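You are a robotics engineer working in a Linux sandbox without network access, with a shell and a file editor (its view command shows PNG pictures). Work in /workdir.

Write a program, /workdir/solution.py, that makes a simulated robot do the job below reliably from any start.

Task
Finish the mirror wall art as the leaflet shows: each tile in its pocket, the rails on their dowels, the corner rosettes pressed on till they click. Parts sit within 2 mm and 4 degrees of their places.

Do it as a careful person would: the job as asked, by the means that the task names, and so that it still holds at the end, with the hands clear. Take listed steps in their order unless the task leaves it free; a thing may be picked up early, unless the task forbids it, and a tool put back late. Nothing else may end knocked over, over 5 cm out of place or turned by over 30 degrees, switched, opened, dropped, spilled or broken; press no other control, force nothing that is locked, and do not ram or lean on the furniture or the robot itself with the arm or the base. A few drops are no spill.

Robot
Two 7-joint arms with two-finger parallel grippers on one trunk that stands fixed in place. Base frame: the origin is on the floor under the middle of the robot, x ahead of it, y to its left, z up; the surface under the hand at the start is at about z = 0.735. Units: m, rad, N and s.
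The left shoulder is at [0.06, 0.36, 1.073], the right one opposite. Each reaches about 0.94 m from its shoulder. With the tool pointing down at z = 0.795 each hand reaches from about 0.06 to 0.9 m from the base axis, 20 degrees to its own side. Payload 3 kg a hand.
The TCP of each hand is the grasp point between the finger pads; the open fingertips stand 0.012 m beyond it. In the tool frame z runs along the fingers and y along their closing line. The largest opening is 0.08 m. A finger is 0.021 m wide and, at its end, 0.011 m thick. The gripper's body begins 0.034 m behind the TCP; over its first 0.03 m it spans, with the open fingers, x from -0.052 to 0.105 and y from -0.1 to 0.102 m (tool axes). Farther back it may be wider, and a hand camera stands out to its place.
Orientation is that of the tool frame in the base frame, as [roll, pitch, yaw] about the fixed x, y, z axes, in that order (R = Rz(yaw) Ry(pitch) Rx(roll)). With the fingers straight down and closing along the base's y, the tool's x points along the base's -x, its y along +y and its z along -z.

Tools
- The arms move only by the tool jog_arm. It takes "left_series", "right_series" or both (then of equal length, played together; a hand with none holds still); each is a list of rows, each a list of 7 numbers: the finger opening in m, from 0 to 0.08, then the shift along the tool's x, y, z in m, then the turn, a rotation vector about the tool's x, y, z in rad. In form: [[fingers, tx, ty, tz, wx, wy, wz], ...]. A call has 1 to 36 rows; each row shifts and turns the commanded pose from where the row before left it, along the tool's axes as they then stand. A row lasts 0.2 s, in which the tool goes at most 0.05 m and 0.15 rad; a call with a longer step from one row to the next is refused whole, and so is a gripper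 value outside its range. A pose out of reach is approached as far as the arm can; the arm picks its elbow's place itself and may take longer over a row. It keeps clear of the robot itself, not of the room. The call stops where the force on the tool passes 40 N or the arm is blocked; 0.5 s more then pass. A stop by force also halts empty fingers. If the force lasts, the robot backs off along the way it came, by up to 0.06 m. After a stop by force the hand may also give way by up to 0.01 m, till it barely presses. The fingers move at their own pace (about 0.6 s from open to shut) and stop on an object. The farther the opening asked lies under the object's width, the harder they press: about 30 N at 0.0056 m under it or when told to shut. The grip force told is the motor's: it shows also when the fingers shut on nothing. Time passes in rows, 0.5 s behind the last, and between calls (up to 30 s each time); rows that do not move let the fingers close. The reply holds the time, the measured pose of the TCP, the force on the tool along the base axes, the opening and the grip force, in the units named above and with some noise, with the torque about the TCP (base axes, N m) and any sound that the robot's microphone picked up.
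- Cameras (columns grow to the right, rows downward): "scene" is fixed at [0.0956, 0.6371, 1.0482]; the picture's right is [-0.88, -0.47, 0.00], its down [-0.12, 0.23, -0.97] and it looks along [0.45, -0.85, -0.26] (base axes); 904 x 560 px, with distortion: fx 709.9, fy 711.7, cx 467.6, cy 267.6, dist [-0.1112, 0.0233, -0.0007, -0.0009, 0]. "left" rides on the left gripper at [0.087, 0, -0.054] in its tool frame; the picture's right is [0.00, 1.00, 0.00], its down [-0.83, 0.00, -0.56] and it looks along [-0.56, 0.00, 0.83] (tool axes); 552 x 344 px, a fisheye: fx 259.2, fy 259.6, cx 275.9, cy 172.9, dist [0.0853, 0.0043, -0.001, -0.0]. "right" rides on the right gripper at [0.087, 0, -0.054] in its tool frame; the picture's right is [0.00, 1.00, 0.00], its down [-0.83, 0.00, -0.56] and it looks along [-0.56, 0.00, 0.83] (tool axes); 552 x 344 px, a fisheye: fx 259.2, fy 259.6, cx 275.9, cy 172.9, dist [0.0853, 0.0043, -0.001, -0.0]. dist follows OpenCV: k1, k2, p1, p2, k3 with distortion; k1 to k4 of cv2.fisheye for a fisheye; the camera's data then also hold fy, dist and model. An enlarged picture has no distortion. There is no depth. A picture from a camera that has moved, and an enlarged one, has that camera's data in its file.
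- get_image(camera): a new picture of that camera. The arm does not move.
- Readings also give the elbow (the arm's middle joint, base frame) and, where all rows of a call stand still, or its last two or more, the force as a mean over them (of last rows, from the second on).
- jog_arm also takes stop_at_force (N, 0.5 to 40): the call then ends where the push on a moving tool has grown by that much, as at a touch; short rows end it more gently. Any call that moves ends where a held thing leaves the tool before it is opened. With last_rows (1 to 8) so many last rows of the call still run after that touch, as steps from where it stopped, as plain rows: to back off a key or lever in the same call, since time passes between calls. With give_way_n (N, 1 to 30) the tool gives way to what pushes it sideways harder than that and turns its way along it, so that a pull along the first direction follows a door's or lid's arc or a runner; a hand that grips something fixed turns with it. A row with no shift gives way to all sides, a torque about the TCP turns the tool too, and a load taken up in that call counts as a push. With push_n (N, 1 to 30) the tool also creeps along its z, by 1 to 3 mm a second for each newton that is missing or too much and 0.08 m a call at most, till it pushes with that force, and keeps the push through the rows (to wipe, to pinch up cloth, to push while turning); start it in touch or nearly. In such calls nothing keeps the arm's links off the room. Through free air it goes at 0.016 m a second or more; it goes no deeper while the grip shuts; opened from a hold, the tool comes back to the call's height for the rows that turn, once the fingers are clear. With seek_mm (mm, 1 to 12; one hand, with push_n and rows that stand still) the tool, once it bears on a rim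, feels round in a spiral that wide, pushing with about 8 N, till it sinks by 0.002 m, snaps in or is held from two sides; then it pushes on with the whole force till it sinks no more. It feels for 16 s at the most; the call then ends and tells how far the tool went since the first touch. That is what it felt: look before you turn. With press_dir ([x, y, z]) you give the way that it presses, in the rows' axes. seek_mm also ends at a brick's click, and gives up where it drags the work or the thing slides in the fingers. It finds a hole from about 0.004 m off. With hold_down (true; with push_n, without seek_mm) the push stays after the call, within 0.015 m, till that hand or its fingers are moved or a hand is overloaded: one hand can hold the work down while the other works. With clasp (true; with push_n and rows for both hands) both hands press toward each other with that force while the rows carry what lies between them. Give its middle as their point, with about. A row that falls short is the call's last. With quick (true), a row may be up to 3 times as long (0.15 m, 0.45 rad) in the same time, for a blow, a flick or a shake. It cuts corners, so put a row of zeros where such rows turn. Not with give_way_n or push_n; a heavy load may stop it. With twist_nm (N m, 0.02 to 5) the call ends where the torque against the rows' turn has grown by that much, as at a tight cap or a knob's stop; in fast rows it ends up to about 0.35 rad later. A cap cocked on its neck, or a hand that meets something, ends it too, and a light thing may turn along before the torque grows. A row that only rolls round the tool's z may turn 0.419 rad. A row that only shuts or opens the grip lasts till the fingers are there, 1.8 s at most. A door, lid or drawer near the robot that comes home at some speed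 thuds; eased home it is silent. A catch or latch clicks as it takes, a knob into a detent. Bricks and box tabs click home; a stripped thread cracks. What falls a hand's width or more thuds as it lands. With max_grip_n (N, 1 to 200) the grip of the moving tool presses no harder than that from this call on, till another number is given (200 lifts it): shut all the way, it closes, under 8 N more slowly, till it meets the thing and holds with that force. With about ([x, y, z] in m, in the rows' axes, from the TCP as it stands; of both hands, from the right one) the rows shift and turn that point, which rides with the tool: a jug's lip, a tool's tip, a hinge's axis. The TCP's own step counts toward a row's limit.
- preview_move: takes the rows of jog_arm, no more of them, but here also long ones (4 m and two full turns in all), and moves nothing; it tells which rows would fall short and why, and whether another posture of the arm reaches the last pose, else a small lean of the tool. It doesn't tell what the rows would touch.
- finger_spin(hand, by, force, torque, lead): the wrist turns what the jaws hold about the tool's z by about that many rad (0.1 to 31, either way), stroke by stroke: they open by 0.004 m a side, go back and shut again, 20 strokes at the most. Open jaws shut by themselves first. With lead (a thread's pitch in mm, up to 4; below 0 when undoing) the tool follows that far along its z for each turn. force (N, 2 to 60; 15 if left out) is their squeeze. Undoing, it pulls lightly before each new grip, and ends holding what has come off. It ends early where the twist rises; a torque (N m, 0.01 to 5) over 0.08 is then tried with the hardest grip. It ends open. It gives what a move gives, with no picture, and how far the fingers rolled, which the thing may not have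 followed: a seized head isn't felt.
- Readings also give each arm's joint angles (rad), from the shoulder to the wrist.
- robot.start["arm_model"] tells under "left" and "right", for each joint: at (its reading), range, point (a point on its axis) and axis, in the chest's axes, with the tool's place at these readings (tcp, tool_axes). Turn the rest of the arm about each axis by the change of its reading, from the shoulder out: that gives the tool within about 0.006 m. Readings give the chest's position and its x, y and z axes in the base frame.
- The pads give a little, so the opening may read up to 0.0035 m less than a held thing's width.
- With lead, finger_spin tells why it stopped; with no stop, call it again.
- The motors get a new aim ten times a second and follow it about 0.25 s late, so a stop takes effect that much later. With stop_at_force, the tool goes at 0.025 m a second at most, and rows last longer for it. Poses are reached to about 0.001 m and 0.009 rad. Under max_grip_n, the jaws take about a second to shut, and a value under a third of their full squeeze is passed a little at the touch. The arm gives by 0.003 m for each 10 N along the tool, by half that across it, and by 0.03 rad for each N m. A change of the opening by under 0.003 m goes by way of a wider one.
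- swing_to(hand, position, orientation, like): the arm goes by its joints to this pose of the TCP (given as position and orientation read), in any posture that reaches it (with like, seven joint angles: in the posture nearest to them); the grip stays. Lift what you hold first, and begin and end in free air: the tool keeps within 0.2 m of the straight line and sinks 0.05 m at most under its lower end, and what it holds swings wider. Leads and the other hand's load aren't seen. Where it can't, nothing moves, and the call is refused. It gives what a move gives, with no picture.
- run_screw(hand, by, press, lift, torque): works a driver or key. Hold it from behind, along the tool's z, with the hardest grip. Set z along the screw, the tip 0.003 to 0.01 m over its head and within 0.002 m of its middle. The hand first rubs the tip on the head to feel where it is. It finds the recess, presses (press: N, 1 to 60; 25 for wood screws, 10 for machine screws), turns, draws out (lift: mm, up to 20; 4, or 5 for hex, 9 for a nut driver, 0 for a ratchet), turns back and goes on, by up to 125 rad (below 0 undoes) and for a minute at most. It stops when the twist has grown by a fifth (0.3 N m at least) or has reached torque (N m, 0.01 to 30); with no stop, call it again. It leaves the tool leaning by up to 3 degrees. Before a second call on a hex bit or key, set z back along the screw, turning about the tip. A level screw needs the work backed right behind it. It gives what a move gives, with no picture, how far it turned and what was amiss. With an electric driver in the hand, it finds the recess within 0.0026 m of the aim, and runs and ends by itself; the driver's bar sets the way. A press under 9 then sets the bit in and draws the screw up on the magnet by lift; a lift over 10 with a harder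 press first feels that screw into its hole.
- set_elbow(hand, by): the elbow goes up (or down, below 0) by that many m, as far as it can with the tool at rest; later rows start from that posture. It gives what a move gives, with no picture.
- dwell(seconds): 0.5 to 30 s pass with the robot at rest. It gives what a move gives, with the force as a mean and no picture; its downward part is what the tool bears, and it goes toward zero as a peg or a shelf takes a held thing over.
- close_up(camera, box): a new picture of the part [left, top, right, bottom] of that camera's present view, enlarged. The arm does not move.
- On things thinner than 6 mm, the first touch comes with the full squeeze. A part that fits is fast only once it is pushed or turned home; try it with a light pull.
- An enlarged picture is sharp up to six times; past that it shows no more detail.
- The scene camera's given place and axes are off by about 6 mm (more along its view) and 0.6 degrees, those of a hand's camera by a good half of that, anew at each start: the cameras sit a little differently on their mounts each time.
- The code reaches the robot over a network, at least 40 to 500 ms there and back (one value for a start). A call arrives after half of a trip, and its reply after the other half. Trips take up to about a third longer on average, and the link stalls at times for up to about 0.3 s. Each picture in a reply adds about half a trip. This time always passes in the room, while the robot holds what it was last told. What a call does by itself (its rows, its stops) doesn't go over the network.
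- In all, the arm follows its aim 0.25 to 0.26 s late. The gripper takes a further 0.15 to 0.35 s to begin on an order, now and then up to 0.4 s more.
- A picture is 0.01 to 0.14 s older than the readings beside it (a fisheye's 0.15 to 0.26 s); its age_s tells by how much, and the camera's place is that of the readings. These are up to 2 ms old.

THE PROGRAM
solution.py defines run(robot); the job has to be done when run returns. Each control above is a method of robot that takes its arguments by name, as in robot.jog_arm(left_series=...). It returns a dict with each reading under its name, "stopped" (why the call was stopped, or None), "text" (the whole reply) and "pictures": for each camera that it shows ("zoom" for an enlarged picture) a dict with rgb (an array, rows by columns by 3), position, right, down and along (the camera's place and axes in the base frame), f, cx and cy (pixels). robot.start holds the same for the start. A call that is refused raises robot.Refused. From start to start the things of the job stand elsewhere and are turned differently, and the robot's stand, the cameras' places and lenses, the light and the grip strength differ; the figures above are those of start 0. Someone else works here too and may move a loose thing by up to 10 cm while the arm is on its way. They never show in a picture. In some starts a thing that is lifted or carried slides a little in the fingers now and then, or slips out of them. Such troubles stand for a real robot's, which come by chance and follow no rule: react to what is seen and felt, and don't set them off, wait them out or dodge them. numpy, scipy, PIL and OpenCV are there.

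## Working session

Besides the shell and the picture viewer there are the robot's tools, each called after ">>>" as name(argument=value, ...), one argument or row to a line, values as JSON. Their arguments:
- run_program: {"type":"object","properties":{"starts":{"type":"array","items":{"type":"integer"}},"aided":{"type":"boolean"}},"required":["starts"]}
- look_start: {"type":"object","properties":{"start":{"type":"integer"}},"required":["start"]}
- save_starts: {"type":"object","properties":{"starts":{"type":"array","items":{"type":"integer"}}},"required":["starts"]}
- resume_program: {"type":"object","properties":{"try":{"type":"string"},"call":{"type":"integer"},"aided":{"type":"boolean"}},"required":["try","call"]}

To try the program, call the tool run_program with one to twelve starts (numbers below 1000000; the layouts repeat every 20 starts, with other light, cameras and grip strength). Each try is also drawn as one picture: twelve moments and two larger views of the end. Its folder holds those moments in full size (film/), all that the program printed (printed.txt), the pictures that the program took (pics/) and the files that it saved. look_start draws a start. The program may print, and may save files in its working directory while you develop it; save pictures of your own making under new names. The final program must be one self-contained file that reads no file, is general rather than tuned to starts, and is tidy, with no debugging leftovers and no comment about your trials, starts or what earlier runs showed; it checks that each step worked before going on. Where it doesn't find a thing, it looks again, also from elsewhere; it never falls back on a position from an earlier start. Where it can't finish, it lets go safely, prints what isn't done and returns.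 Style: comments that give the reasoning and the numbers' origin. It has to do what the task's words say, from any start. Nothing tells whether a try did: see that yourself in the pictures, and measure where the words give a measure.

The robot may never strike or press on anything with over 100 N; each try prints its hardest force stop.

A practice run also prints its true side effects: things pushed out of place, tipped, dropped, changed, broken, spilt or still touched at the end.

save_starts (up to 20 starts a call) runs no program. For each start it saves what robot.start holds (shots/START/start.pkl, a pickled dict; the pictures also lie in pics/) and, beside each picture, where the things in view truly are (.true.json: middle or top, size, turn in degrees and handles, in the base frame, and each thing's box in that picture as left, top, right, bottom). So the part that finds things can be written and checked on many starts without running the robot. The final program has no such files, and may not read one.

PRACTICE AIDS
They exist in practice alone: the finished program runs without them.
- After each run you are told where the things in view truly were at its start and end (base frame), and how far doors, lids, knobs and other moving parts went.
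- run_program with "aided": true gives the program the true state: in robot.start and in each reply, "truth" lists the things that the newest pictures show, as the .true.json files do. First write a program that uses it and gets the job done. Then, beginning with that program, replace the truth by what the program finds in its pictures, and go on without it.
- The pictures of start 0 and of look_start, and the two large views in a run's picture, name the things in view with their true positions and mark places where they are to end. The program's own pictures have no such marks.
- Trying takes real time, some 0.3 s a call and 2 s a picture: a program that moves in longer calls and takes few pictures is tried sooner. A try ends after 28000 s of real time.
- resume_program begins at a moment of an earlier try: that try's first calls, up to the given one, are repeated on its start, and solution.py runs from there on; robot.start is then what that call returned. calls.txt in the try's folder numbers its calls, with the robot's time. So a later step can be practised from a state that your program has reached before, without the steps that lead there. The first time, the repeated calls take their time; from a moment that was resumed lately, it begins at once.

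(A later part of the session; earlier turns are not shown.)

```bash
        mount, panel, error = calibrate(sightings, self.panel, doubt)
        if len(sightings) < len(angles) - 1 or error > 0.6:        # good views agree within 0.2 pixels
            raise Trouble(f"the {arm.side} camera's views of the panel do not agree")
        arm.mount, self.panel = mount, panel

    def track_panel(self, view, covers=()):
        """The panel is light and slides under a part that is led in, so each picture of it corrects its pose."""
        pose, match = fit_pose(view, panel_with(self.filled), self.panel, sliding(2 * MM, 0.01), sliding(4 * MM, 0.015),
                               view.fingers() + list(covers))
        if match < PANEL_FOUND:
            raise Trouble("the panel has moved")
        self.panel = pose

    def inspect(self, thing):
        """Settles by a close look what a thing is and where it stands."""
        rail = thing.shape is not None and thing.shape.kind == "rail"
        shapes = [shape for shape in self.wanted() if (shape.kind == "rail") == rail]
        spot = thing.pose[:3, 3] if thing.match > GOOD else np.array([*thing.spot[:2], TABLE])
        view = self.look_at(self.right, frame(spot), 0.14 if rail else 0.06, thing.looks)
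        guesses = identify(view, shapes, spot, *((0.028, yaw_of(thing.pose), 0.12) if rail else (0.014,)))
        thing.looks += 1
        if guesses and guesses[0][0] > GOOD:
            thing.guesses, (thing.match, thing.shape, pose) = guesses, guesses[0]
            thing.stands_at(pose)
            thing.settled = len(guesses) < 2 or thing.match > guesses[1][0] + 0.05 or thing.looks > 2
        elif thing.looks > 1 and thing.match > GOOD + 0.1:
            raise Trouble(f"the {thing.shape.name} has been moved")
        elif thing.looks > 1:
            thing.guesses, thing.shape, thing.settled = [], None, True

    def choose(self, shapes):
        """A thing that has one of these shapes. Rails lie in a row toward the wall and go from its open end."""
        def promise(thing):
            if thing.settled:
                return thing.match * (thing.shape in shapes)
            return max([match - 2 * (thing.match - match) for match, shape, _ in thing.guesses if shape in shapes] + [0.01])

        def order(thing):
            return min(promise(thing), GOOD - 0.1) + 0.01 * (thing.spot[1] if shapes[0].kind == "rail" else promise(thing))

        while any(map(promise, self.things)):
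            thing = max(filter(promise, self.things), key=order)
            if thing.settled:
                return thing
            self.inspect(thing)
        raise Trouble("no " + " or ".join(shape.name for shape in shapes) + " is found")

    # ---- handling

    def rehearse(self, arm, thing, ways):
        """The first of the best few ways that the arm can really follow."""
        for way in itertools.islice(ways, 5):
            pick, place = thing.pose @ way[1], way[3] @ way[1]
            if arm.can_follow([shifted(pick, UP * 0.06), pick, shifted(pick, UP * 0.06), shifted(place, UP * 0.04), place]):
                return way
        return None

    def take(self, arm, thing, grip, opening):
        shape, arm.grip = thing.shape, opening
        self.travel(arm, shifted(thing.pose @ grip, UP * HOVER), rest=3)
        view = arm.look(around(thing.pose, min(shape.radius, 0.07) + 0.015, 0.045, 0.01))
        # From here a rail's ends are out of sight, so the close look's value along it stands.
        free = np.array([shape.kind != "rail", 1, 0, 0, 0, bool(shape.period) / shape.radius])
        pose, match = fit_pose(view, shape, thing.pose, 2 * MM * free, 4 * MM * free)
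        if match < GOOD:
            raise Trouble(f"the {shape.name} has been moved")
        thing.stands_at(pose)
        arm.move(shifted(pose @ grip, UP * (HOVER - 8 * MM)))
        arm.settle(shifted(pose @ grip, UP * (HOVER - 8 * MM)))
        if arm.lower(HOVER - 8 * MM, 6, 3 * MM):
            raise Trouble(f"something is in the way of the fingers at the {shape.name}")
        arm.settle(pose @ grip)
        arm.fingers(0)
        if abs(arm.opening - shape.width + 1.5 * MM) > 2.5 * MM:   # the pads give about 1.5 mm
            raise Trouble(f"the fingers have missed the {shape.name}")
        # The fingers centre the part between them and square it; along them it stays where it stood.
        arm.load, arm.held = thing, inverse(grip)
        arm.held[[0, 2], 3] = (inverse(arm.pose) @ pose)[[0, 2], 3]

    def look_in_hand(self, arm, touched=False):
        """A picture past the held part; corrects the part's pose if it has slid between the pads.

        One picture tells a slide along the fingers poorly from a slide across them, so the height
        is freed only if the part has clearly moved, and stays as it is if a touch has given it.
        """
        shape, view = arm.load.shape, arm.look()
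        pose, along = view.tool @ arm.held, shape.name != "long rail"       # its ends are out of sight
        fit, match = fit_pose(view, shape, pose, [2 * MM * along, 0.2 * MM, 0, 0, 0, 0.003], [3 * MM * along, 0, 0, 0, 0, 0])
        if touched or apart(fit[:3, 3], pose[:3, 3]) > 0.8 * MM or match < 0.7:
            free = np.array([along, 0, not touched, 0, 15, 0])
            slid, better = fit_pose(view, shape, pose, 3 * MM * free + [0, 0.2 * MM, 0.5 * MM, 0, 0, 0.003], 8 * MM * free)
            fit = slid if better > match + 0.03 else fit
        arm.held = inverse(view.tool) @ fit
        return view

    def let_go(self, arm):
        """Opens by 2 mm a side, which is what the next row of tiles leaves, and rises."""
        arm.load = None
        arm.fingers(arm.opening + 5.5 * MM)
        arm.move(shifted(arm.pose, UP * HOVER), step=0.015, rest=1)

    def set_down(self, arm, goal):
        """Stands the held thing on the table."""
        thing = arm.load
        self.travel(arm, shifted(goal @ inverse(arm.held), UP * 0.02), rest=3)
        self.look_in_hand(arm)
        arm.move(shifted(goal @ inverse(arm.held), UP * 8 * MM), step=5 * MM)
        arm.lower(14 * MM, 4)
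        thing.stands_at(goal)
        thing.settled, thing.looks = False, 0
        self.let_go(arm)

    def drag(self, arm, thing, tool, shifts):
        arm.grip = 0.0
        self.travel(arm, shifted(tool, UP * 0.01))
        arm.settle(shifted(tool, UP * 0.01))
        if not arm.lower(0.014, 2) or abs(arm.position[2] - tool[2, 3]) > 3.5 * MM:
            raise Trouble(f"the fingers have missed the {thing.shape.name}")
        # 4 N give the fingertips a sure hold on a part that weighs a quarter of one.
        start, down = arm.pose, [float(value) for value in -arm.pose[2, :3]]
        arm.jog(arm.rows([start] * 3 + [shifted(start, shift) for shift in shifts], 4 * MM), push_n=4, press_dir=down)
        thing.stands_at(shifted(thing.pose, shifts[-1]))
        thing.settled, thing.looks = False, 0
        arm.move(shifted(arm.pose, UP * 0.02), step=5 * MM)

    def bring_near(self, thing):
        """Moves a thing that can't go straight to its seat: by a grasp if there is one, else by a pull."""
        for arm in (self.right, self.left):
            way = self.rehearse(arm, thing, self.onto_table(arm, self.right, thing))
            if way:
                self.ready(arm)
                self.take(arm, thing, *way[1:3])
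                return self.set_down(arm, way[3])
        for arm in sorted((self.right, self.left), key=lambda arm: apart(arm.shoulder, thing.spot)):
            for tool, shifts in itertools.islice(self.drags(arm, thing), 5):
                if arm.can_follow([shifted(tool, UP * 0.05), tool, shifted(tool, shifts[-1])]):
                    self.ready(arm)
                    return self.drag(arm, thing, tool, shifts)
        raise Trouble(f"the {thing.shape.name} is out of the hands' reach")

    def ready(self, arm):
        if arm.mount is MOUNT:
            self.calibrate(arm, ((-1.2, 0.1, 0.3), (-0.7, 0.0, 0.26), (-1.2, -0.2, 0.24)), 0.2 * MM)

    def insert(self, seat, goal):
        """Leads the held part into its seat and lets go. Its bevel takes up 2 mm; where that is not
        enough, the touch gives its true height, and a new picture then gives its place."""
        arm, shape, entry = self.right, seat.shape, ENTRY[seat.shape.kind]
        place = inverse(self.panel) @ goal
        self.travel(arm, shifted(goal @ inverse(arm.held), UP * (entry + 10 * MM)), rest=3)
        view = self.look_in_hand(arm)
        self.track_panel(view, [shape.hull.at(view.tool @ arm.held)])
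        for x, y in ((0, 0), (0, 0), (2, 0), (-2, 0), (0, 1.5), (0, -1.5), (4, 0), (-4, 0), (6.5, 0), (-6.5, 0)):
            goal = self.panel @ place
            above = goal @ flat(x * MM, y * MM, 0, entry + 2.5 * MM) @ inverse(arm.held)
            arm.move(above, step=5 * MM, rest=1)
            arm.settle(above)
            if self.push_home(seat, goal):
                return self.let_go(arm)
            # It rests on the rim, the dowels or the stud, sunk in by about half its bevel.
            rests = arm.pose @ arm.held
            arm.held = inverse(arm.pose) @ shifted(rests, UP * (goal[2, 3] + entry - 0.8 * MM - rests[2, 3]))
            arm.move(shifted(arm.pose, UP * 8 * MM), step=4 * MM, rest=3)
            view = self.look_in_hand(arm, touched=True)
            self.track_panel(view, [shape.hull.at(view.tool @ arm.held)])
        raise Trouble(f"the {shape.name} does not go in")

    def push_home(self, seat, goal):
        """Lowers the held part with a light hand; returns whether it went in."""
        arm, entry = self.right, ENTRY[seat.shape.kind]

        def left():
            return (arm.pose @ arm.held)[2, 3] - goal[2, 3]

        # A bevel that leads the part aside may stop the first, lightest push.
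        for force in (4, 7):
            if left() > 1.2 * MM:
                arm.lower(left() + (0.5 * MM if seat.shape.kind != "rosette" else 0), force)
        if seat.shape.kind == "rosette":           # it clicks at about 6 N, 1 mm above its seat
            for force in (12, 20, 30):
                if left() < entry / 2 and "snap" not in arm.heard:
                    arm.lower(left() + force * 0.3 * MM, force)
            return left() < entry / 2
        return left() < 0.4 * entry or self.sits(arm.look(), seat)

    def sits(self, view, seat):
        """Whether the picture shows the part in its seat. One that rides high looks shifted by nearly as much."""
        shape, pose = seat.shape, self.panel @ seat.pose
        covers = view.fingers() + [solid.at(self.panel) for solid in panel_with(set(self.filled) - {seat}).solids]
        swing = bool(shape.period) / shape.radius
        fit, match = fit_pose(view, shape, pose, sliding(2 * MM, 2 * MM * swing), sliding(4 * MM, 3 * MM * swing), covers)
        return match > GOOD and np.linalg.norm(carry(fit, shape.corners) - carry(pose, shape.corners), axis=1).max() < 1.7 * MM

    def check(self, seat):
        """Looks at a seat, a rail's from the side, and presses on a part that is not yet down."""
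        arm, shape = self.right, seat.shape
        for skip in range(3):
            pose = self.panel @ seat.pose
            yaw = wrap(2 * yaw_of(pose) + np.pi) / 2 if shape.kind == "rail" else yaw_and_lean(arm.pose)[0]
            view = self.look_at(arm, pose, max(0.09, shape.radius + 0.02), skip, yaw)
            self.track_panel(view, [shape.hull.at(pose)])
            if self.sits(view, seat):
                return True
        return False

    def mount_next(self, step):
        """Puts one more part of a step in place, or brings one nearer."""
        thing = self.choose([shape for shape in self.wanted() if any(seat.shape is shape and seat.step == step for seat in SEATS)])
        way = self.rehearse(self.right, thing, self.onto_seats(self.right, thing, thing.pose))
        if not way:
            return self.bring_near(thing)
        _, grip, opening, goal, seat = way
        self.take(self.right, thing, grip, opening)
        self.insert(seat, goal)
        self.things.remove(thing)
        if not self.check(seat):
            raise Trouble(f"the {seat.shape.name} is not in its seat")
        self.filled.append(seat)

    def free_hands(self):
        """Stands what a hand holds back where it came from, and takes the hand up."""
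        arm = self.working
        if arm.load:
            self.set_down(arm, arm.load.pose)
        if arm.position[2] < CRUISE + 0.03:
            arm.grip = max(arm.grip, arm.opening + 5.5 * MM) if arm.opening > 5 * MM else arm.grip
            arm.fingers(arm.grip)
            arm.move(shifted(arm.pose, UP * 0.05), step=0.01)

    def work(self):
        """Follows the leaflet step by step. After any trouble the table is surveyed anew."""
        known, setbacks = False, 0
        while len(self.filled) < len(SEATS) and setbacks < 12:
            try:
                if not known:
                    self.free_hands()
                    self.survey()
                    known = True
                done = len(self.filled)
                self.mount_next(min(seat.step for seat in SEATS if seat not in self.filled))
                setbacks = 0 if len(self.filled) > done else setbacks + 1
            except Trouble as trouble:
                print(f"Looking again: {trouble}.")
                known, setbacks = False, setbacks + 2


def run(robot):
    job = Job(robot)
    try:
        job.work()
    except robot.Refused as refusal:
        print("The robot refused a call:", refusal)
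    try:
        job.free_hands()
        job.park(job.working)
    except (Trouble, robot.Refused) as trouble:
        print("While clearing the hands:", trouble)
    missing = [seat.shape.name for seat in SEATS if seat not in job.filled]
    print("Not done: " + ", ".join(missing) if missing else "The wall art is finished.")
E
python3 - <<'E'
s=open('/workdir/src/d_survey.py').read()
s=s.replace("def find_things(views, room, panel, shapes):","def find_things(views, room, model, panel, shapes):")
s=s.replace("[solid.at(panel) for solid in PANEL.solids]:","[solid.at(panel) for solid in model.solids]:")
s=s.replace('''        self.leaflets = []

''','''        self.slab = block((-1, 2), (-2, 2), (0, TABLE))
        # Where a thing may be stood: on the table, 25 mm from its edges and from all that is out of sight.
        table = cv2.morphologyEx(table.astype(np.uint8), cv2.MORPH_CLOSE, np.ones((61, 61)))
        self.inland = cv2.erode(table, np.ones((33, 33))) > 0
        self.leaflets = []

''')
open('/workdir/src/d_survey.py','w').write(s)
E
cat > dev/trace.py <<'E'

# ======== development tracing (not part of the final program)
import pickle,time
_T=[0.0]; _N=[0]; _C=[0]
def _f(x):
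    if isinstance(x,np.ndarray): return (np.r_[x[:3,3]*1e3,np.degrees(yaw_of(x))].round(1).tolist() if x.shape==(4,4) else x.round(3).tolist())
    if isinstance(x,(float,np.floating)): return round(float(x),3)
    if isinstance(x,Thing): return f"<{x.shape and x.shape.name} {x.match:.2f} {x.spot[:2].round(3).tolist()}>"
    if isinstance(x,Seat): return f"seat{SEATS.index(x)}"
    if isinstance(x,Shape): return x.name
    if isinstance(x,Arm): return x.side
    if isinstance(x,View): return f"v{x.n}"
    if isinstance(x,Model): return 'panel'
    if isinstance(x,(list,tuple)): return [_f(y) for y in x[:6]]
    if isinstance(x,Solid): return 's'
    return x
def log(*a):
    with open('log.txt','a') as f: print(f"{_T[0]:.0f}s c{_C[0]}",*[_f(x) for x in a],file=f)
def six(T): return np.r_[T[:3,3]*1e3,np.degrees(turn_of(T))].round(1).tolist()
_look=Arm.look
def look(self,points=None):
    v=_look(self,points); _N[0]+=1; v.n=_N[0]; _C[0]+=1
    pickle.dump(dict(rgb=cv2.imencode('.png',v.rgb.astype(np.uint8))[1],f=v.f,cx=v.centre[0]+.5,cy=v.centre[1]+.5,tool=v.tool,mount=v.mount,opening=v.opening,held=self.held if self.load else None,panel=_J[0].panel,filled=[SEATS.index(s) for s in _J[0].filled]),open(f'v{v.n}.pkl','wb'))
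    return v
Arm.look=look
_read=Arm.read
def read(self,reply):
    _read(self,reply); _T[0]=reply['time']; self.reply=reply
    if reply.get('truth'): _TR[0]=reply['truth']
    if reply is not self.robot.start: _C[0]+=1
    if reply.get('stopped') and 'changed by as much' not in reply['stopped']: log('   STOP',reply['stopped'][:150],self.pose,self.opening)
    if reply.get('heard'): log('   heard',reply['heard'])
_TR=[None]
Arm.read=read
_cf=Arm.can_follow
def can_follow(self,goals):
    r=_cf(self,goals); _C[0]+=1
    if not r: log('   cannot follow',self.side,[round(self.strain(g),2) for g in goals],[round(self.wrist_yaw(g),2) for g in goals])
    return r
Arm.can_follow=can_follow
_lower=Arm.lower
def lower(self,depth,force,step=MM):
    z=self.position[2]; r=_lower(self,depth,force,step); log('    lower',round(depth*1e3,1),force,'->',r,round((z-self.position[2])*1e3,1),self.reply[self.side+'_ft_force']); return r
Arm.lower=lower
_fit=fit_pose; _Q=[0]
def fit_pose(view,model,pose,*a,**k):
    p,m=_fit(view,model,pose,*a,**k)
    if not _Q[0]: log('    fit',view,model,m,six(inverse(pose)@p))
    return p,m
_search=search
def search(*a,**k):
    _Q[0]+=1
    try: return _search(*a,**k)
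    finally: _Q[0]-=1
_J=[None]
def _wrap(name,before=True,after=None):
    old=getattr(Job,name)
    def new(self,*a,**k):
        _J[0]=self
        if before: log(name,*a)
        try: r=old(self,*a,**k)
        except Trouble as t:
            if name in('mount_next','survey','free_hands'): log('TROUBLE',str(t))
            raise
        if after: after(self,r,*a)
        return r
    setattr(Job,name,new)
def _dump(j,r):
    log(' room',j.room.front,j.room.end,len(j.room.leaflets),j.panel,' '.join(_f(t) for t in j.things))
    pickle.dump(dict(panel=j.panel,end=j.room.end,inland=np.packbits(j.room.inland),leaflets=[l.corners for l in j.room.leaflets],things=[([(m,s.name,p) for m,s,p in t.guesses],t.solid.corners) for t in j.things]),open(f'survey{j.surveys}.pkl','wb'))
_wrap('survey',after=_dump); _wrap('mount_next',False); _wrap('free_hands',False)
_wrap('inspect',False,lambda j,r,t:log(' inspect',f'v{_N[0]}',t,t.settled,t.pose if t.pose is not None else '',[(round(float(m),2),s.name) for m,s,_ in t.guesses[1:2]]))
_wrap('calibrate',False,lambda j,r,arm,*a:log(' mount',six(inverse(MOUNT)@arm.mount)))
_wrap('take',after=lambda j,r,arm,*a:log('  held',six(arm.held)[:3],arm.opening,arm.reply[arm.side+'_grip_force']))
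_wrap('push_home',False,lambda j,r,seat,goal:log('  push',r,six(inverse(goal)@j.right.pose@j.right.held)))
_wrap('check',False,lambda j,r,seat:log('  check',seat,r))
for _n in ('insert','set_down','drag','bring_near'): _wrap(_n)
E
cat > dev/mkd.sh <<'E'
#!/bin/bash
# development build: program + tracing (+ optional extra file)
cat /workdir/src/[a-y]_*.py /workdir/dev/trace.py ${1:+/workdir/dev/$1.py} > /workdir/solution.py && python3 -c "import ast;ast.parse(open('/workdir/solution.py').read())"
E
chmod +x dev/mkd.sh; dev/mkd.sh; python3 -c "exec(open('solution.py').read())"; python3 -m pyflakes solution.py 2>&1 | head
```

```text
python3.13: No module named pyflakes
```

>>> run_program(
  starts=[22,24],
)

```text
start 22: the program ran to its end; ended at 812 s after 366 calls; force stops 0; side effects: none; picture: runs/016_start22/film.png
truly, at the start (base frame, m): painted art panel middle [0.52, -0.246, 0.745], turned -91.0 degrees; gold mirror tile middle [0.56, 0.038, 0.742], turned 77.0 degrees; black mirror tile middle [0.526, 0.158, 0.742], turned -17.0 degrees; silver mirror tile middle [0.743, 0.126, 0.742], turned 119.0 degrees; silver mirror tile middle [0.409, 0.055, 0.742], turned 97.0 degrees; gold mirror tile middle [0.415, 0.238, 0.742], turned -152.0 degrees; silver mirror tile middle [0.473, 0.059, 0.742], turned -129.0 degrees; black mirror tile middle [0.709, -0.053, 0.742], turned 150.0 degrees; black mirror tile middle [0.39, 0.152, 0.742], turned 126.0 degrees; silver mirror tile middle [0.732, 0.06, 0.742], turned -153.0 degrees; gold mirror tile middle [0.45, -0.041, 0.742], turned -28.0 degrees; long frame rail middle [0.532, -0.424, 0.746], turned 0.0 degrees; long frame rail middle [0.567, -0.473, 0.746], turned -5.0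 degrees; short frame rail middle [0.546, -0.556, 0.746], turned 0.0 degrees; short frame rail middle [0.539, -0.612, 0.746], turned 8.0 degrees; corner rosette middle [0.639, 0.024, 0.754], turned 89.0 degrees
truly, at the end (base frame, m): painted art panel middle [0.52, -0.246, 0.745], turned -91.0 degrees; gold mirror tile middle [0.56, 0.036, 0.742], turned 78.0 degrees; black mirror tile middle [0.529, 0.157, 0.742], turned -17.0 degrees; silver mirror tile middle [0.563, -0.249, 0.758], turned -79.0 degrees; silver mirror tile middle [0.506, -0.17, 0.758], turned -79.0 degrees; gold mirror tile middle [0.515, -0.219, 0.758], turned -79.0 degrees; silver mirror tile middle [0.525, -0.273, 0.758], turned -79.0 degrees; black mirror tile middle [0.534, -0.315, 0.758], turned -79.0 degrees; black mirror tile middle [0.39, 0.152, 0.742], turned 126.0 degrees; silver mirror tile middle [0.732, 0.06, 0.742], turned -153.0 degrees; gold mirror tile middle [0.45, -0.041, 0.742], turned -28.0 degrees; long frame rail middle [0.532, -0.424, 0.746], turned 0.0 degrees; long frame rail middle [0.567, -0.473, 0.746], turned -5.0 degrees; short frame rail middle [0.546, -0.556, 0.746], turned 0.0 degrees; short frame rail middle [0.539, -0.612, 0.746], turned 8.0 degrees; corner rosette middle [0.625, 0.012, 0.754], turned 87.0 degrees
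Looking again: the panel has moved.
Looking again: the silver tile 57 x 20 has been moved.
Looking again: the panel has moved.
Looking again: the panel has moved.
Looking again: the panel has moved.
Looking again: the panel has moved.
Looking again: the right arm stopped in row 8 (right hand): the arm was blocked (forearm on something outside); the commanded pose is now the measured one.
Looking again: the right arm stopped in row 5 (right hand): the arm was blocked (forearm on something outside); the commanded pose is now the measured one.
While clearing the hands: the right arm stopped in row 4 (right hand): the arm was blocked (forearm on something outside); the commanded pose is now the measured one
Not done: gold tile 47 x 20, black tile 40 x 20, black tile 55 x 24, silver tile 45 x 24, gold tile 58 x 24, long rail, long rail, short rail, short rail, rosette, rosette, rosette, rosette

start 24: the program ran to its end; ended at 509 s after 216 calls; force stops 0; side effects: none; picture: runs/016_start24/film.png
truly, at the start (base frame, m): painted art panel middle [0.355, -0.243, 0.745], turned -87.0 degrees; gold mirror tile middle [0.607, 0.153, 0.742], turned 65.0 degrees; black mirror tile middle [0.513, -0.06, 0.742], turned -76.0 degrees; silver mirror tile middle [0.479, 0.216, 0.742], turned -27.0 degrees; silver mirror tile middle [0.29, 0.064, 0.742], turned 80.0 degrees; gold mirror tile middle [0.285, -0.013, 0.742], turned -89.0 degrees; silver mirror tile middle [0.417, 0.018, 0.742], turned -55.0 degrees; black mirror tile middle [0.347, 0.188, 0.742], turned -111.0 degrees; black mirror tile middle [0.505, 0.152, 0.742], turned 35.0 degrees; silver mirror tile middle [0.429, 0.164, 0.742], turned -9.0 degrees; gold mirror tile middle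 [0.349, -0.006, 0.742], turned -88.0 degrees; long frame rail middle [0.361, -0.434, 0.746], turned 3.0 degrees; long frame rail middle [0.422, -0.508, 0.746], turned -1.0 degrees; short frame rail middle [0.312, -0.623, 0.746], turned 3.0 degrees; short frame rail middle [0.428, -0.563, 0.746], turned 5.0 degrees; corner rosette middle [0.578, -0.104, 0.754], turned -129.0 degrees
truly, at the end (base frame, m): painted art panel middle [0.355, -0.243, 0.745], turned -87.0 degrees; gold mirror tile middle [0.607, 0.153, 0.742], turned 65.0 degrees; black mirror tile middle [0.513, -0.06, 0.742], turned -76.0 degrees; silver mirror tile middle [0.479, 0.216, 0.742], turned -27.0 degrees; silver mirror tile middle [0.334, -0.17, 0.758], turned -75.0 degrees; gold mirror tile middle [0.29, -0.014, 0.742], turned -88.0 degrees; silver mirror tile middle [0.362, -0.27, 0.758], turned -75.0 degrees; black mirror tile middle [0.373, -0.312, 0.758], turned -74.0 degrees; black mirror tile middle [0.505, 0.152, 0.742], turned 35.0 degrees; silver mirror tile middle [0.429, 0.164, 0.742], turned -9.0 degrees; gold mirror tile middle [0.349, -0.006, 0.742], turned -88.0 degrees; long frame rail middle [0.361, -0.434, 0.746], turned 3.0 degrees; long frame rail middle [0.422, -0.508, 0.746], turned -1.0 degrees; short frame rail middle [0.312, -0.623, 0.746], turned 3.0 degrees; short frame rail middle [0.428, -0.563, 0.746], turned 5.0 degrees; corner rosette middle [0.578, -0.104, 0.754], turned -129.0 degrees
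Looking again: the panel has moved.
Looking again: the panel has moved.
Looking again: the right arm stopped in row 7 (right hand): the arm was blocked (forearm on something outside); the commanded pose is now the measured one.
Looking again: the right arm stopped in row 7 (right hand): the arm was blocked (forearm on something outside); the commanded pose is now the measured one.
Looking again: the right arm stopped in row 4 (right hand): the arm was blocked (forearm on something outside); the commanded pose is now the measured one.
Looking again: the right arm stopped in row 9 (right hand): the arm was blocked (forearm on something outside); the commanded pose is now the measured one.
Looking again: the panel has moved.
Not done: gold tile 60 x 30, gold tile 47 x 20, black tile 40 x 20, silver tile 57 x 20, black tile 55 x 24, silver tile 45 x 24, gold tile 58 x 24, long rail, long rail, short rail, short rail, rosette, rosette, rosette, rosette
```

```bash
cd /workdir; ls; ls runs | tail -5; wc -l src/*.py dev/trace.py; cat runs/016_start22/log.txt | head -150
```

```text
dev
pics
runs
shots
solution.py
src
start0
014_start22
014_start25
015_start22
016_start22
016_start24
  146 src/a_geom.py
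   99 src/b_kit.py
  207 src/c_vision.py
  227 src/d_survey.py
  182 src/e_arm.py
  159 src/f_plan.py
  351 src/g_job.py
   77 dev/trace.py
 1448 total
0s c0 survey
26s c15     fit v7 panel 0.932 [1.4, 0.5, -3.7, 0.2, 0.1, -1.1]
26s c15     fit v7 panel 0.751 [-1.4, -0.5, -3.6, -0.1, -0.0, -1.1]
32s c17     fit v8 panel 0.941 [0.0, -2.1, -3.4, 0.0, 0.1, 0.1]
38s c19     fit v9 panel 0.873 [-0.2, 0.6, -3.4, 0.2, 0.1, 0.0]
42s c21     fit v10 panel 0.937 [-0.1, -1.1, -4.2, 0.1, 0.1, 0.0]
47s c23     fit v11 panel 0.932 [0.8, 0.5, -3.8, 0.2, -0.0, 0.0]
47s c23  mount [-1.3, 0.8, -3.7, 0.1, -0.0, -0.1]
47s c23  room 0.36 -0.638 3 [520.5, -245.9, 735.0, -90.9] <black tile 55 x 24 0.79 [0.389, 0.153]> <black tile 40 x 20 0.82 [0.528, 0.157]> <long rail 0.78 [0.567, -0.473]> <silver tile 50 x 30 0.69 [0.477, 0.062]> <silver tile 53 x 30 0.66 [0.41, 0.056]> <gold tile 60 x 30 0.66 [0.415, 0.238]> <gold tile 47 x 20 0.73 [0.56, 0.038]> <gold tile 58 x 24 0.81 [0.451, -0.042]> <rosette 0.73 [0.611, -0.058]> <short rail 0.85 [0.547, -0.556]> <long rail 0.77 [0.533, -0.424]> <rosette 0.74 [0.639, 0.025]> <silver tile 53 x 30 0.41 [0.568, 0.31]> <silver tile 45 x 24 0.30 [0.459, 0.313]> <short rail 0.74 [0.54, -0.613]> <black tile 61 x 30 0.82 [0.707, -0.052]> <rosette 0.76 [0.722, -0.199]> <rosette 0.79 [0.722, -0.35]> <silver tile 57 x 20 0.84 [0.744, 0.126]> <silver tile 45 x 24 0.79 [0.736, 0.062]> <silver tile 57 x 20 0.46 [0.46, 0.388]> <silver tile 57 x 20 0.46 [0.607, 0.389]> <silver tile 50 x 30 0.55 [0.461, 0.449]> <silver tile 57 x 20 0.45 [0.603, 0.444]> <long rail -0.07 [1.1, -0.599]>
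69s c25  inspect v12 <black tile 61 x 30 0.71 [0.708, -0.052]> True [707.9, -52.3, 735.0, 149.9] [[0.52, 'black tile 55 x 24']]
69s c26 take right <black tile 61 x 30 0.71 [0.708, -0.052]> [0.0, 0.0, 18.2, -0.0] 0.042
75s c28     fit v13 black tile 61 x 30 0.779 [-0.1, 1.0, -0.0, -0.0, -0.0, 0.0]
79s c30     lower 22.0 6 -> False 21.1 [0.5, -0.6, 0.4]
82s c32   held [0.5, 0.0, 18.2] 0.028 39.5
82s c32 insert seat3 [534.4, -316.9, 751.0, -78.9]
88s c34     fit v14 black tile 61 x 30 0.658 [0.5, 0.3, -0.0, -0.0, -0.0, 0.0]
88s c34     fit v14 black tile 61 x 30 0.772 [-1.8, 0.0, -2.0, 0.0, 0.0, 0.0]
88s c34     fit v14 panel 0.781 [0.2, -0.1, -0.0, 0.0, 0.0, -0.1]
92s c36     lower 7.9 4 -> True 4.6 [-1.0, 0.6, 0.4]
93s c37     lower 3.3 7 -> True 0.0 [0.8, -0.2, 0.0]
93s c38     fit v15 black tile 61 x 30 0.66 [-1.9, -1.6, 0.0, -0.0, 0.0, 0.7]
93s c38   push False [1.6, -0.2, 2.8, 0.2, -0.3, -0.2]
96s c40     fit v16 black tile 61 x 30 0.71 [2.2, 0.3, -0.0, -0.0, -0.0, 0.1]
96s c40     fit v16 black tile 61 x 30 0.765 [2.2, 0.3, -0.3, -0.0, -0.7, 0.1]
96s c40     fit v16 panel 0.756 [0.1, -0.3, -0.0, 0.0, 0.0, 0.0]
100s c42     lower 7.9 4 -> True 7.9 [0.6, -1.0, -0.9]
100s c42   push True [-0.6, 0.7, -0.5, -0.0, 0.2, 0.2]
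106s c46     fit v17 panel 0.875 [-0.4, 0.2, -0.0, 0.0, 0.0, 0.1]
106s c46     fit v17 black tile 61 x 30 0.733 [2.1, 0.2, 0.0, 0.0, -0.0, 0.2]
110s c48     fit v18 panel 0.897 [-0.2, -0.3, -0.0, -0.0, 0.0, -0.0]
110s c48     fit v18 black tile 61 x 30 0.759 [0.0, 0.1, -0.0, 0.0, -0.0, 0.2]
110s c48   check seat3 True
115s c50  inspect v19 <silver tile 50 x 30 0.76 [0.475, 0.061]> True [475.1, 61.1, 735.0, -128.8] [[0.54, 'silver tile 53 x 30']]
115s c51 take right <silver tile 50 x 30 0.76 [0.475, 0.061]> [0.0, 0.0, 18.2, -0.0] 0.042
119s c53     fit v20 silver tile 50 x 30 0.823 [-0.1, 0.0, -0.0, -0.0, -0.0, -0.2]
126s c57     lower 22.0 6 -> False 21.9 [0.2, -0.3, -0.5]
132s c62   held [0.5, 0.0, 18.2] 0.029 40.1
132s c62 insert seat2 [524.7, -269.2, 751.0, -78.9]
136s c64     fit v21 silver tile 50 x 30 0.814 [0.2, 0.3, -0.0, -0.0, 0.0, 0.0]
136s c64     fit v21 panel 0.802 [0.3, 0.4, -0.0, 0.0, 0.0, 0.1]
143s c68     lower 8.8 4 -> True 8.2 [-0.4, -0.2, 0.4]
143s c68   push True [-0.1, -0.3, 0.1, -0.2, -0.1, -0.3]
149s c72     fit v22 panel 0.858 [0.0, 0.1, -0.0, -0.0, -0.0, 0.0]
149s c72     fit v22 silver tile 50 x 30 0.648 [-2.9, -0.4, 0.0, 0.0, -0.0, -0.5]
153s c74     fit v23 panel 0.869 [-0.1, -0.2, -0.0, -0.0, -0.0, -0.0]
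153s c74     fit v23 silver tile 50 x 30 0.808 [0.1, -0.7, -0.0, 0.0, -0.0, -0.0]
153s c74   check seat2 True
158s c76  inspect v24 <silver tile 53 x 30 0.77 [0.409, 0.055]> True [409.4, 54.8, 734.8, 97.5] [[0.45, 'black tile 40 x 20']]
158s c77 take right <silver tile 53 x 30 0.77 [0.409, 0.055]> [0.0, 0.0, 18.2, 180.0] 0.042
164s c79     fit v25 silver tile 53 x 30 0.84 [0.5, 0.1, 0.0, -0.0, 0.0, -0.2]
168s c81     lower 22.0 6 -> False 22.9 [-0.4, 1.2, -1.1]
170s c83   held [-0.3, 0.0, 18.7] 0.029 40.0
170s c83 insert seat0 [505.6, -170.9, 751.0, -78.9]
177s c85     fit v26 silver tile 53 x 30 0.847 [-0.2, -0.2, 0.0, 0.0, -0.0, 0.0]
177s c85     fit v26 panel 0.618 [-0.0, 0.3, -0.0, -0.0, 0.0, -0.1]
177s c85 TROUBLE the panel has moved
177s c85 set_down right [409.3, 55.3, 734.8, 97.4]
184s c87     fit v27 silver tile 53 x 30 0.787 [0.1, -0.0, 0.0, 0.0, -0.0, -0.0]
189s c89     lower 14.0 4 -> True 7.5 [-0.6, 0.1, -0.2]
197s c93 survey
226s c107     fit v34 panel 0.88 [-0.2, -3.5, 0.0, 0.0, 0.0, -0.9]
226s c107     fit v34 panel 0.629 [0.3, 3.4, 0.0, -0.0, 0.0, -0.9]
226s c107     fit v34 panel 0.88 [0.1, -0.1, 0.0, 0.0, 0.0, -0.1]
226s c107  room 0.36 -0.638 3 [520.3, -246.0, 735.0, -90.9] <black tile 40 x 20 0.80 [0.528, 0.157]> <black tile 55 x 24 0.77 [0.389, 0.153]> <long rail 0.88 [0.533, -0.425]> <long rail 0.77 [0.567, -0.473]> <gold tile 60 x 30 0.70 [0.414, 0.238]> <gold tile 58 x 24 0.70 [0.452, -0.043]> <silver tile 53 x 30 0.69 [0.409, 0.055]> <gold tile 47 x 20 0.76 [0.56, 0.037]> <rosette 0.74 [0.61, -0.057]> <gold tile 47 x 20 0.35 [0.461, 0.313]> <short rail 0.82 [0.547, -0.556]> <silver tile 57 x 20 0.40 [0.572, 0.307]> <rosette 0.79 [0.639, 0.025]> <short rail 0.79 [0.54, -0.613]> <rosette 0.77 [0.722, -0.35]> <rosette 0.74 [0.722, -0.199]> <silver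 tile 57 x 20 0.85 [0.744, 0.126]> <silver tile 57 x 20 0.52 [0.46, 0.386]> <silver tile 45 x 24 0.81 [0.735, 0.062]> <silver tile 57 x 20 0.47 [0.607, 0.388]> <silver tile 57 x 20 0.50 [0.456, 0.441]> <silver tile 57 x 20 0.57 [0.613, 0.442]> <short rail -0.05 [1.09, -0.603]>
246s c109  inspect v35 <gold tile 60 x 30 0.74 [0.414, 0.237]> True [414.0, 237.2, 734.9, -151.3] [[0.52, 'gold tile 58 x 24']]
246s c110 take right <gold tile 60 x 30 0.74 [0.414, 0.237]> [0.0, 0.0, 18.2, -0.0] 0.042
251s c112     fit v36 gold tile 60 x 30 0.77 [0.3, -0.1, -0.0, -0.0, -0.0, -0.1]
255s c114     lower 22.0 6 -> False 23.0 [-0.2, -0.3, 0.0]
257s c115   held [0.7, 0.0, 17.5] 0.029 39.7
257s c115 insert seat1 [515.3, -220.4, 751.0, -78.9]
262s c117     fit v37 gold tile 60 x 30 0.718 [-0.0, 0.4, -0.0, -0.0, -0.0, 0.0]
262s c117     fit v37 panel 0.692 [-0.1, 0.4, -0.0, -0.0, 0.0, 0.1]
268s c121     lower 9.2 4 -> True 8.2 [-0.9, -0.3, 2.0]
268s c121   push True [0.0, -0.3, 0.5, 0.4, -0.3, -0.1]
274s c125     fit v38 panel 0.813 [-0.3, 0.0, -0.0, -0.0, 0.0, -0.0]
274s c125     fit v38 gold tile 60 x 30 0.756 [2.0, -0.6, -0.0, -0.0, -0.0, -0.1]
278s c127     fit v39 panel 0.785 [0.4, -0.1, -0.0, 0.0, -0.0, 0.0]
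278s c127     fit v39 gold tile 60 x 30 0.719 [0.2, -0.8, -0.0, 0.0, -0.0, -0.1]
278s c127   check seat1 True
283s c129  inspect v40 <silver tile 53 x 30 0.77 [0.409, 0.053]> True [409.4, 53.4, 734.9, 98.0] [[0.42, 'black tile 55 x 24']]
283s c130 take right <silver tile 53 x 30 0.77 [0.409, 0.053]> [0.0, 0.0, 18.2, 180.0] 0.042
289s c132     fit v41 silver tile 53 x 30 0.843 [0.7, 0.3, 0.0, -0.0, 0.0, -0.2]
294s c135     lower 22.0 6 -> False 21.3 [0.0, -0.4, -0.3]
296s c136   held [-0.2, 0.0, 18.6] 0.029 39.6
296s c136 insert seat0 [505.9, -171.0, 751.0, -78.9]
303s c138     fit v42 silver tile 53 x 30 0.858 [-0.3, -0.3, 0.0, 0.0, -0.0, 0.1]
303s c138     fit v42 panel 0.663 [-0.0, -0.1, -0.0, -0.0, 0.0, -0.0]
309s c142     lower 8.4 4 -> False 7.5 [0.6, -0.1, -0.5]
309s c142   push True [-0.3, 0.2, 0.4, -0.2, 0.0, -0.1]
316s c146     fit v43 panel 0.715 [0.0, -0.2, -0.0, 0.0, -0.0, -0.0]
316s c146     fit v43 silver tile 53 x 30 0.843 [-0.1, 0.4, -0.0, -0.0, 0.0, -0.0]
316s c146   check seat0 True
321s c148  inspect v44 <silver tile 57 x 20 0.79 [0.744, 0.125]> True [744.4, 125.4, 734.6, 119.6] [[0.65, 'black tile 40 x 20']]
325s c150  inspect v45 <black tile 40 x 20 0.69 [0.527, 0.157]> True [527.0, 157.3, 734.7, -17.0] [[0.43, 'gold tile 47 x 20']]
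325s c150 bring_near <silver tile 57 x 20 0.79 [0.744, 0.125]>
325s c151    cannot follow left [0.8, 0.8, 0.8, 0.04, 0.04] [-3.87, -3.87, -3.87, -2.97, -2.97]
325s c152    cannot follow left [0.8, 0.8, 0.8, 0.0, 0.0] [-3.87, -3.87, -3.87, 0.95, 0.95]
325s c153    cannot follow left [0.8, 0.8, 0.8, 0.0, 0.0] [-3.87, -3.87, -3.87, -1.4, -1.4]
325s c154    cannot follow left [0.8, 0.8, 0.8, 0.0, 0.0] [-3.87, -3.87, -3.87, 0.17, 0.17]
325s c155    cannot follow left [0.8, 0.8, 0.8, 0.0, 0.0] [-3.87, -3.87, -3.87, -0.62, -0.62]
325s c156    cannot follow left [0.0, 0.0, 0.0] [0.79, 0.79, 0.85]
325s c157    cannot follow left [0.0, 0.0, 0.0] [0.79, 0.79, 0.82]
325s c158 drag right <silver tile 57 x 20 0.79 [0.744, 0.125]> [748.4, 129.1, 764.1, 42.5] [[-0.066, -0.061, 0.0]]
343s c162     lower 14.0 2 -> True 9.4 [0.2, -0.4, -0.1]
358s c166  inspect v46 <silver tile 57 x 20 0.79 [0.678, 0.065]> False [678.0, 64.7, 734.6, 119.6] [[0.65, 'black tile 40 x 20']]
363s c168 TROUBLE the silver tile 57 x 20 has been moved
363s c168 survey
393s c182     fit v54 panel 0.821 [-0.3, -0.6, 0.0, 0.0, 0.0, -0.9]
393s c182     fit v54 panel 0.658 [0.4, 0.5, 0.0, -0.0, 0.0, -0.9]
393s c182     fit v54 panel 0.821 [-0.1, -0.1, 0.0, 0.0, 0.0, 0.0]
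393s c182  room 0.36 -0.638 4 [520.2, -245.9, 735.0, -90.9] <black tile 55 x 24 0.69 [0.39, 0.152]> <black tile 40 x 20 0.74 [0.528, 0.157]> <long rail 0.86 [0.567, -0.474]> <gold tile 47 x 20 0.71 [0.56, 0.037]> <short rail 0.87 [0.547, -0.556]> <long rail 0.81 [0.533, -0.424]> <rosette 0.72 [0.625, 0.012]> <gold tile 58 x 24 0.82 [0.452, -0.042]> <rosette 0.76 [0.611, -0.057]> <short rail 0.76 [0.54, -0.613]> <silver tile 57 x 20 0.74 [0.717, 0.103]> <silver tile 57 x 20 0.37 [0.57, 0.31]> <rosette 0.75 [0.722, -0.199]> <rosette 0.30 [0.461, 0.312]> <silver tile 45 x 24 0.73 [0.735, 0.061]> <rosette 0.81 [0.722, -0.35]> <silver tile 57 x 20 0.47 [0.461, 0.387]> <silver tile 57 x 20 0.57 [0.605, 0.39]> <silver tile 57 x 20 0.41 [0.621, 0.44]>
410s c184  inspect v55 <black tile 40 x 20 0.69 [0.527, 0.157]> True [527.0, 157.3, 734.7, -17.0] [[0.43, 'gold tile 47 x 20']]
414s c186  inspect v56 <silver tile 57 x 20 0.81 [0.716, 0.103]> True [716.4, 102.8, 734.9, 122.7] [[0.54, 'black tile 40 x 20']]
414s c186 bring_near <silver tile 57 x 20 0.81 [0.716, 0.103]>
414s c187    cannot follow left [0.0, 0.0, 0.0, 0.0, 0.0] [-0.63, -0.63, -0.63, 0.22, 0.22]
414s c188    cannot follow left [0.0, 0.0, 0.0, 0.0, 0.0] [-0.63, -0.63, -0.63, 1.01, 1.01]
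414s c189    cannot follow left [0.0, 0.0, 0.0, 0.0, 0.0] [-0.63, -0.63, -0.63, -2.13, -2.13]
414s c190    cannot follow left [0.0, 0.0, 0.0, 0.0, 0.0] [-0.63, -0.63, -0.63, -2.92, -2.92]
414s c191    cannot follow left [0.0, 0.0, 0.0, 0.0, 0.0] [-0.63, -0.63, -0.63, 0.2, 0.2]
414s c192    cannot follow left [0.0, 0.0, 0.0] [0.22, 0.22, 0.25]
414s c193    cannot follow left [0.0, 0.0, 0.0] [0.22, 0.22, 0.24]
414s c194    cannot follow left [0.0, 0.0, 0.0] [0.22, 0.22, 0.23]
414s c195    cannot follow left [0.0, 0.0, 0.0] [0.74, 0.74, 0.83]
414s c196    cannot follow left [0.0, 0.0, 0.0] [0.74, 0.74, 0.8]
414s c197 drag right <silver tile 57 x 20 0.81 [0.716, 0.103]> [723.6, 109.5, 762.7, -137.2] [[-0.044, -0.041, 0.0]]
430s c203     lower 14.0 2 -> True 10.9 [0.3, 0.6, 0.0]
440s c207  inspect v57 <silver tile 57 x 20 0.80 [0.673, 0.065]> True [672.6, 65.3, 734.9, 127.3] [[0.66, 'black tile 40 x 20']]
440s c208 take right <silver tile 57 x 20 0.80 [0.673, 0.065]> [0.0, 0.0, 18.2, -0.0] 0.032
447s c210     fit v58 silver tile 57 x 20 0.857 [-0.4, 0.8, -0.0, -0.0, -0.0, -0.0]
452s c212     lower 22.0 6 -> False 22.1 [-0.2, 0.9, 0.4]
453s c213   held [0.2, 0.0, 18.1] 0.019 40.1
453s c213 insert seat6 [563.3, -247.7, 751.0, -78.9]
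460s c215     fit v59 silver tile 57 x 20 0.847 [0.1, 0.2, 0.0, -0.0, 0.0, 0.1]
460s c215     fit v59 panel 0.652 [0.4, 0.4, -0.0, 0.0, -0.0, -0.0]
465s c218     lower 8.2 4 -> True 7.8 [0.7, -0.2, -0.7]
465s c218   push True [-0.4, -0.3, -0.1, -0.0, 0.2, -0.2]
471s c222     fit v60 panel 0.711 [-0.2, -0.2, -0.0, -0.0, -0.0, 0.1]
471s c222     fit v60 silver tile 57 x 20 0.76 [0.4, -0.7, -0.0, -0.0, -0.0, 0.1]
471s c222   check seat6 True
476s c224  inspect v61 <gold tile 47 x 20 0.78 [0.56, 0.037]> True [559.9, 36.8, 734.8, 77.4] [[0.46, 'black tile 40 x 20']]
476s c225 take right <gold tile 47 x 20 0.78 [0.56, 0.037]> [0.0, 0.0, 18.2, 180.0] 0.032
481s c227     fit v62 gold tile 47 x 20 0.845 [0.4, 0.3, -0.0, 0.0, 0.0, -0.1]
485s c229     lower 22.0 6 -> False 23.0 [-0.7, 0.0, 0.2]
488s c231   held [0.3, 0.0, 17.7] 0.019 40.2
488s c231 insert seat4 [547.5, -166.3, 751.0, -78.9]
495s c233     fit v63 gold tile 47 x 20 0.794 [-0.7, -0.3, -0.0, 0.0, -0.0, 0.1]
495s c233     fit v63 gold tile 47 x 20 0.891 [-0.2, -0.3, -0.9, 0.0, 1.0, 0.1]
495s c233     fit v63 panel 0.521 [-0.4, -0.2, -0.0, -0.0, 0.0, -0.2]
495s c233 TROUBLE the panel has moved
495s c233 set_down right [559.7, 37.2, 734.8, 77.2]
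```

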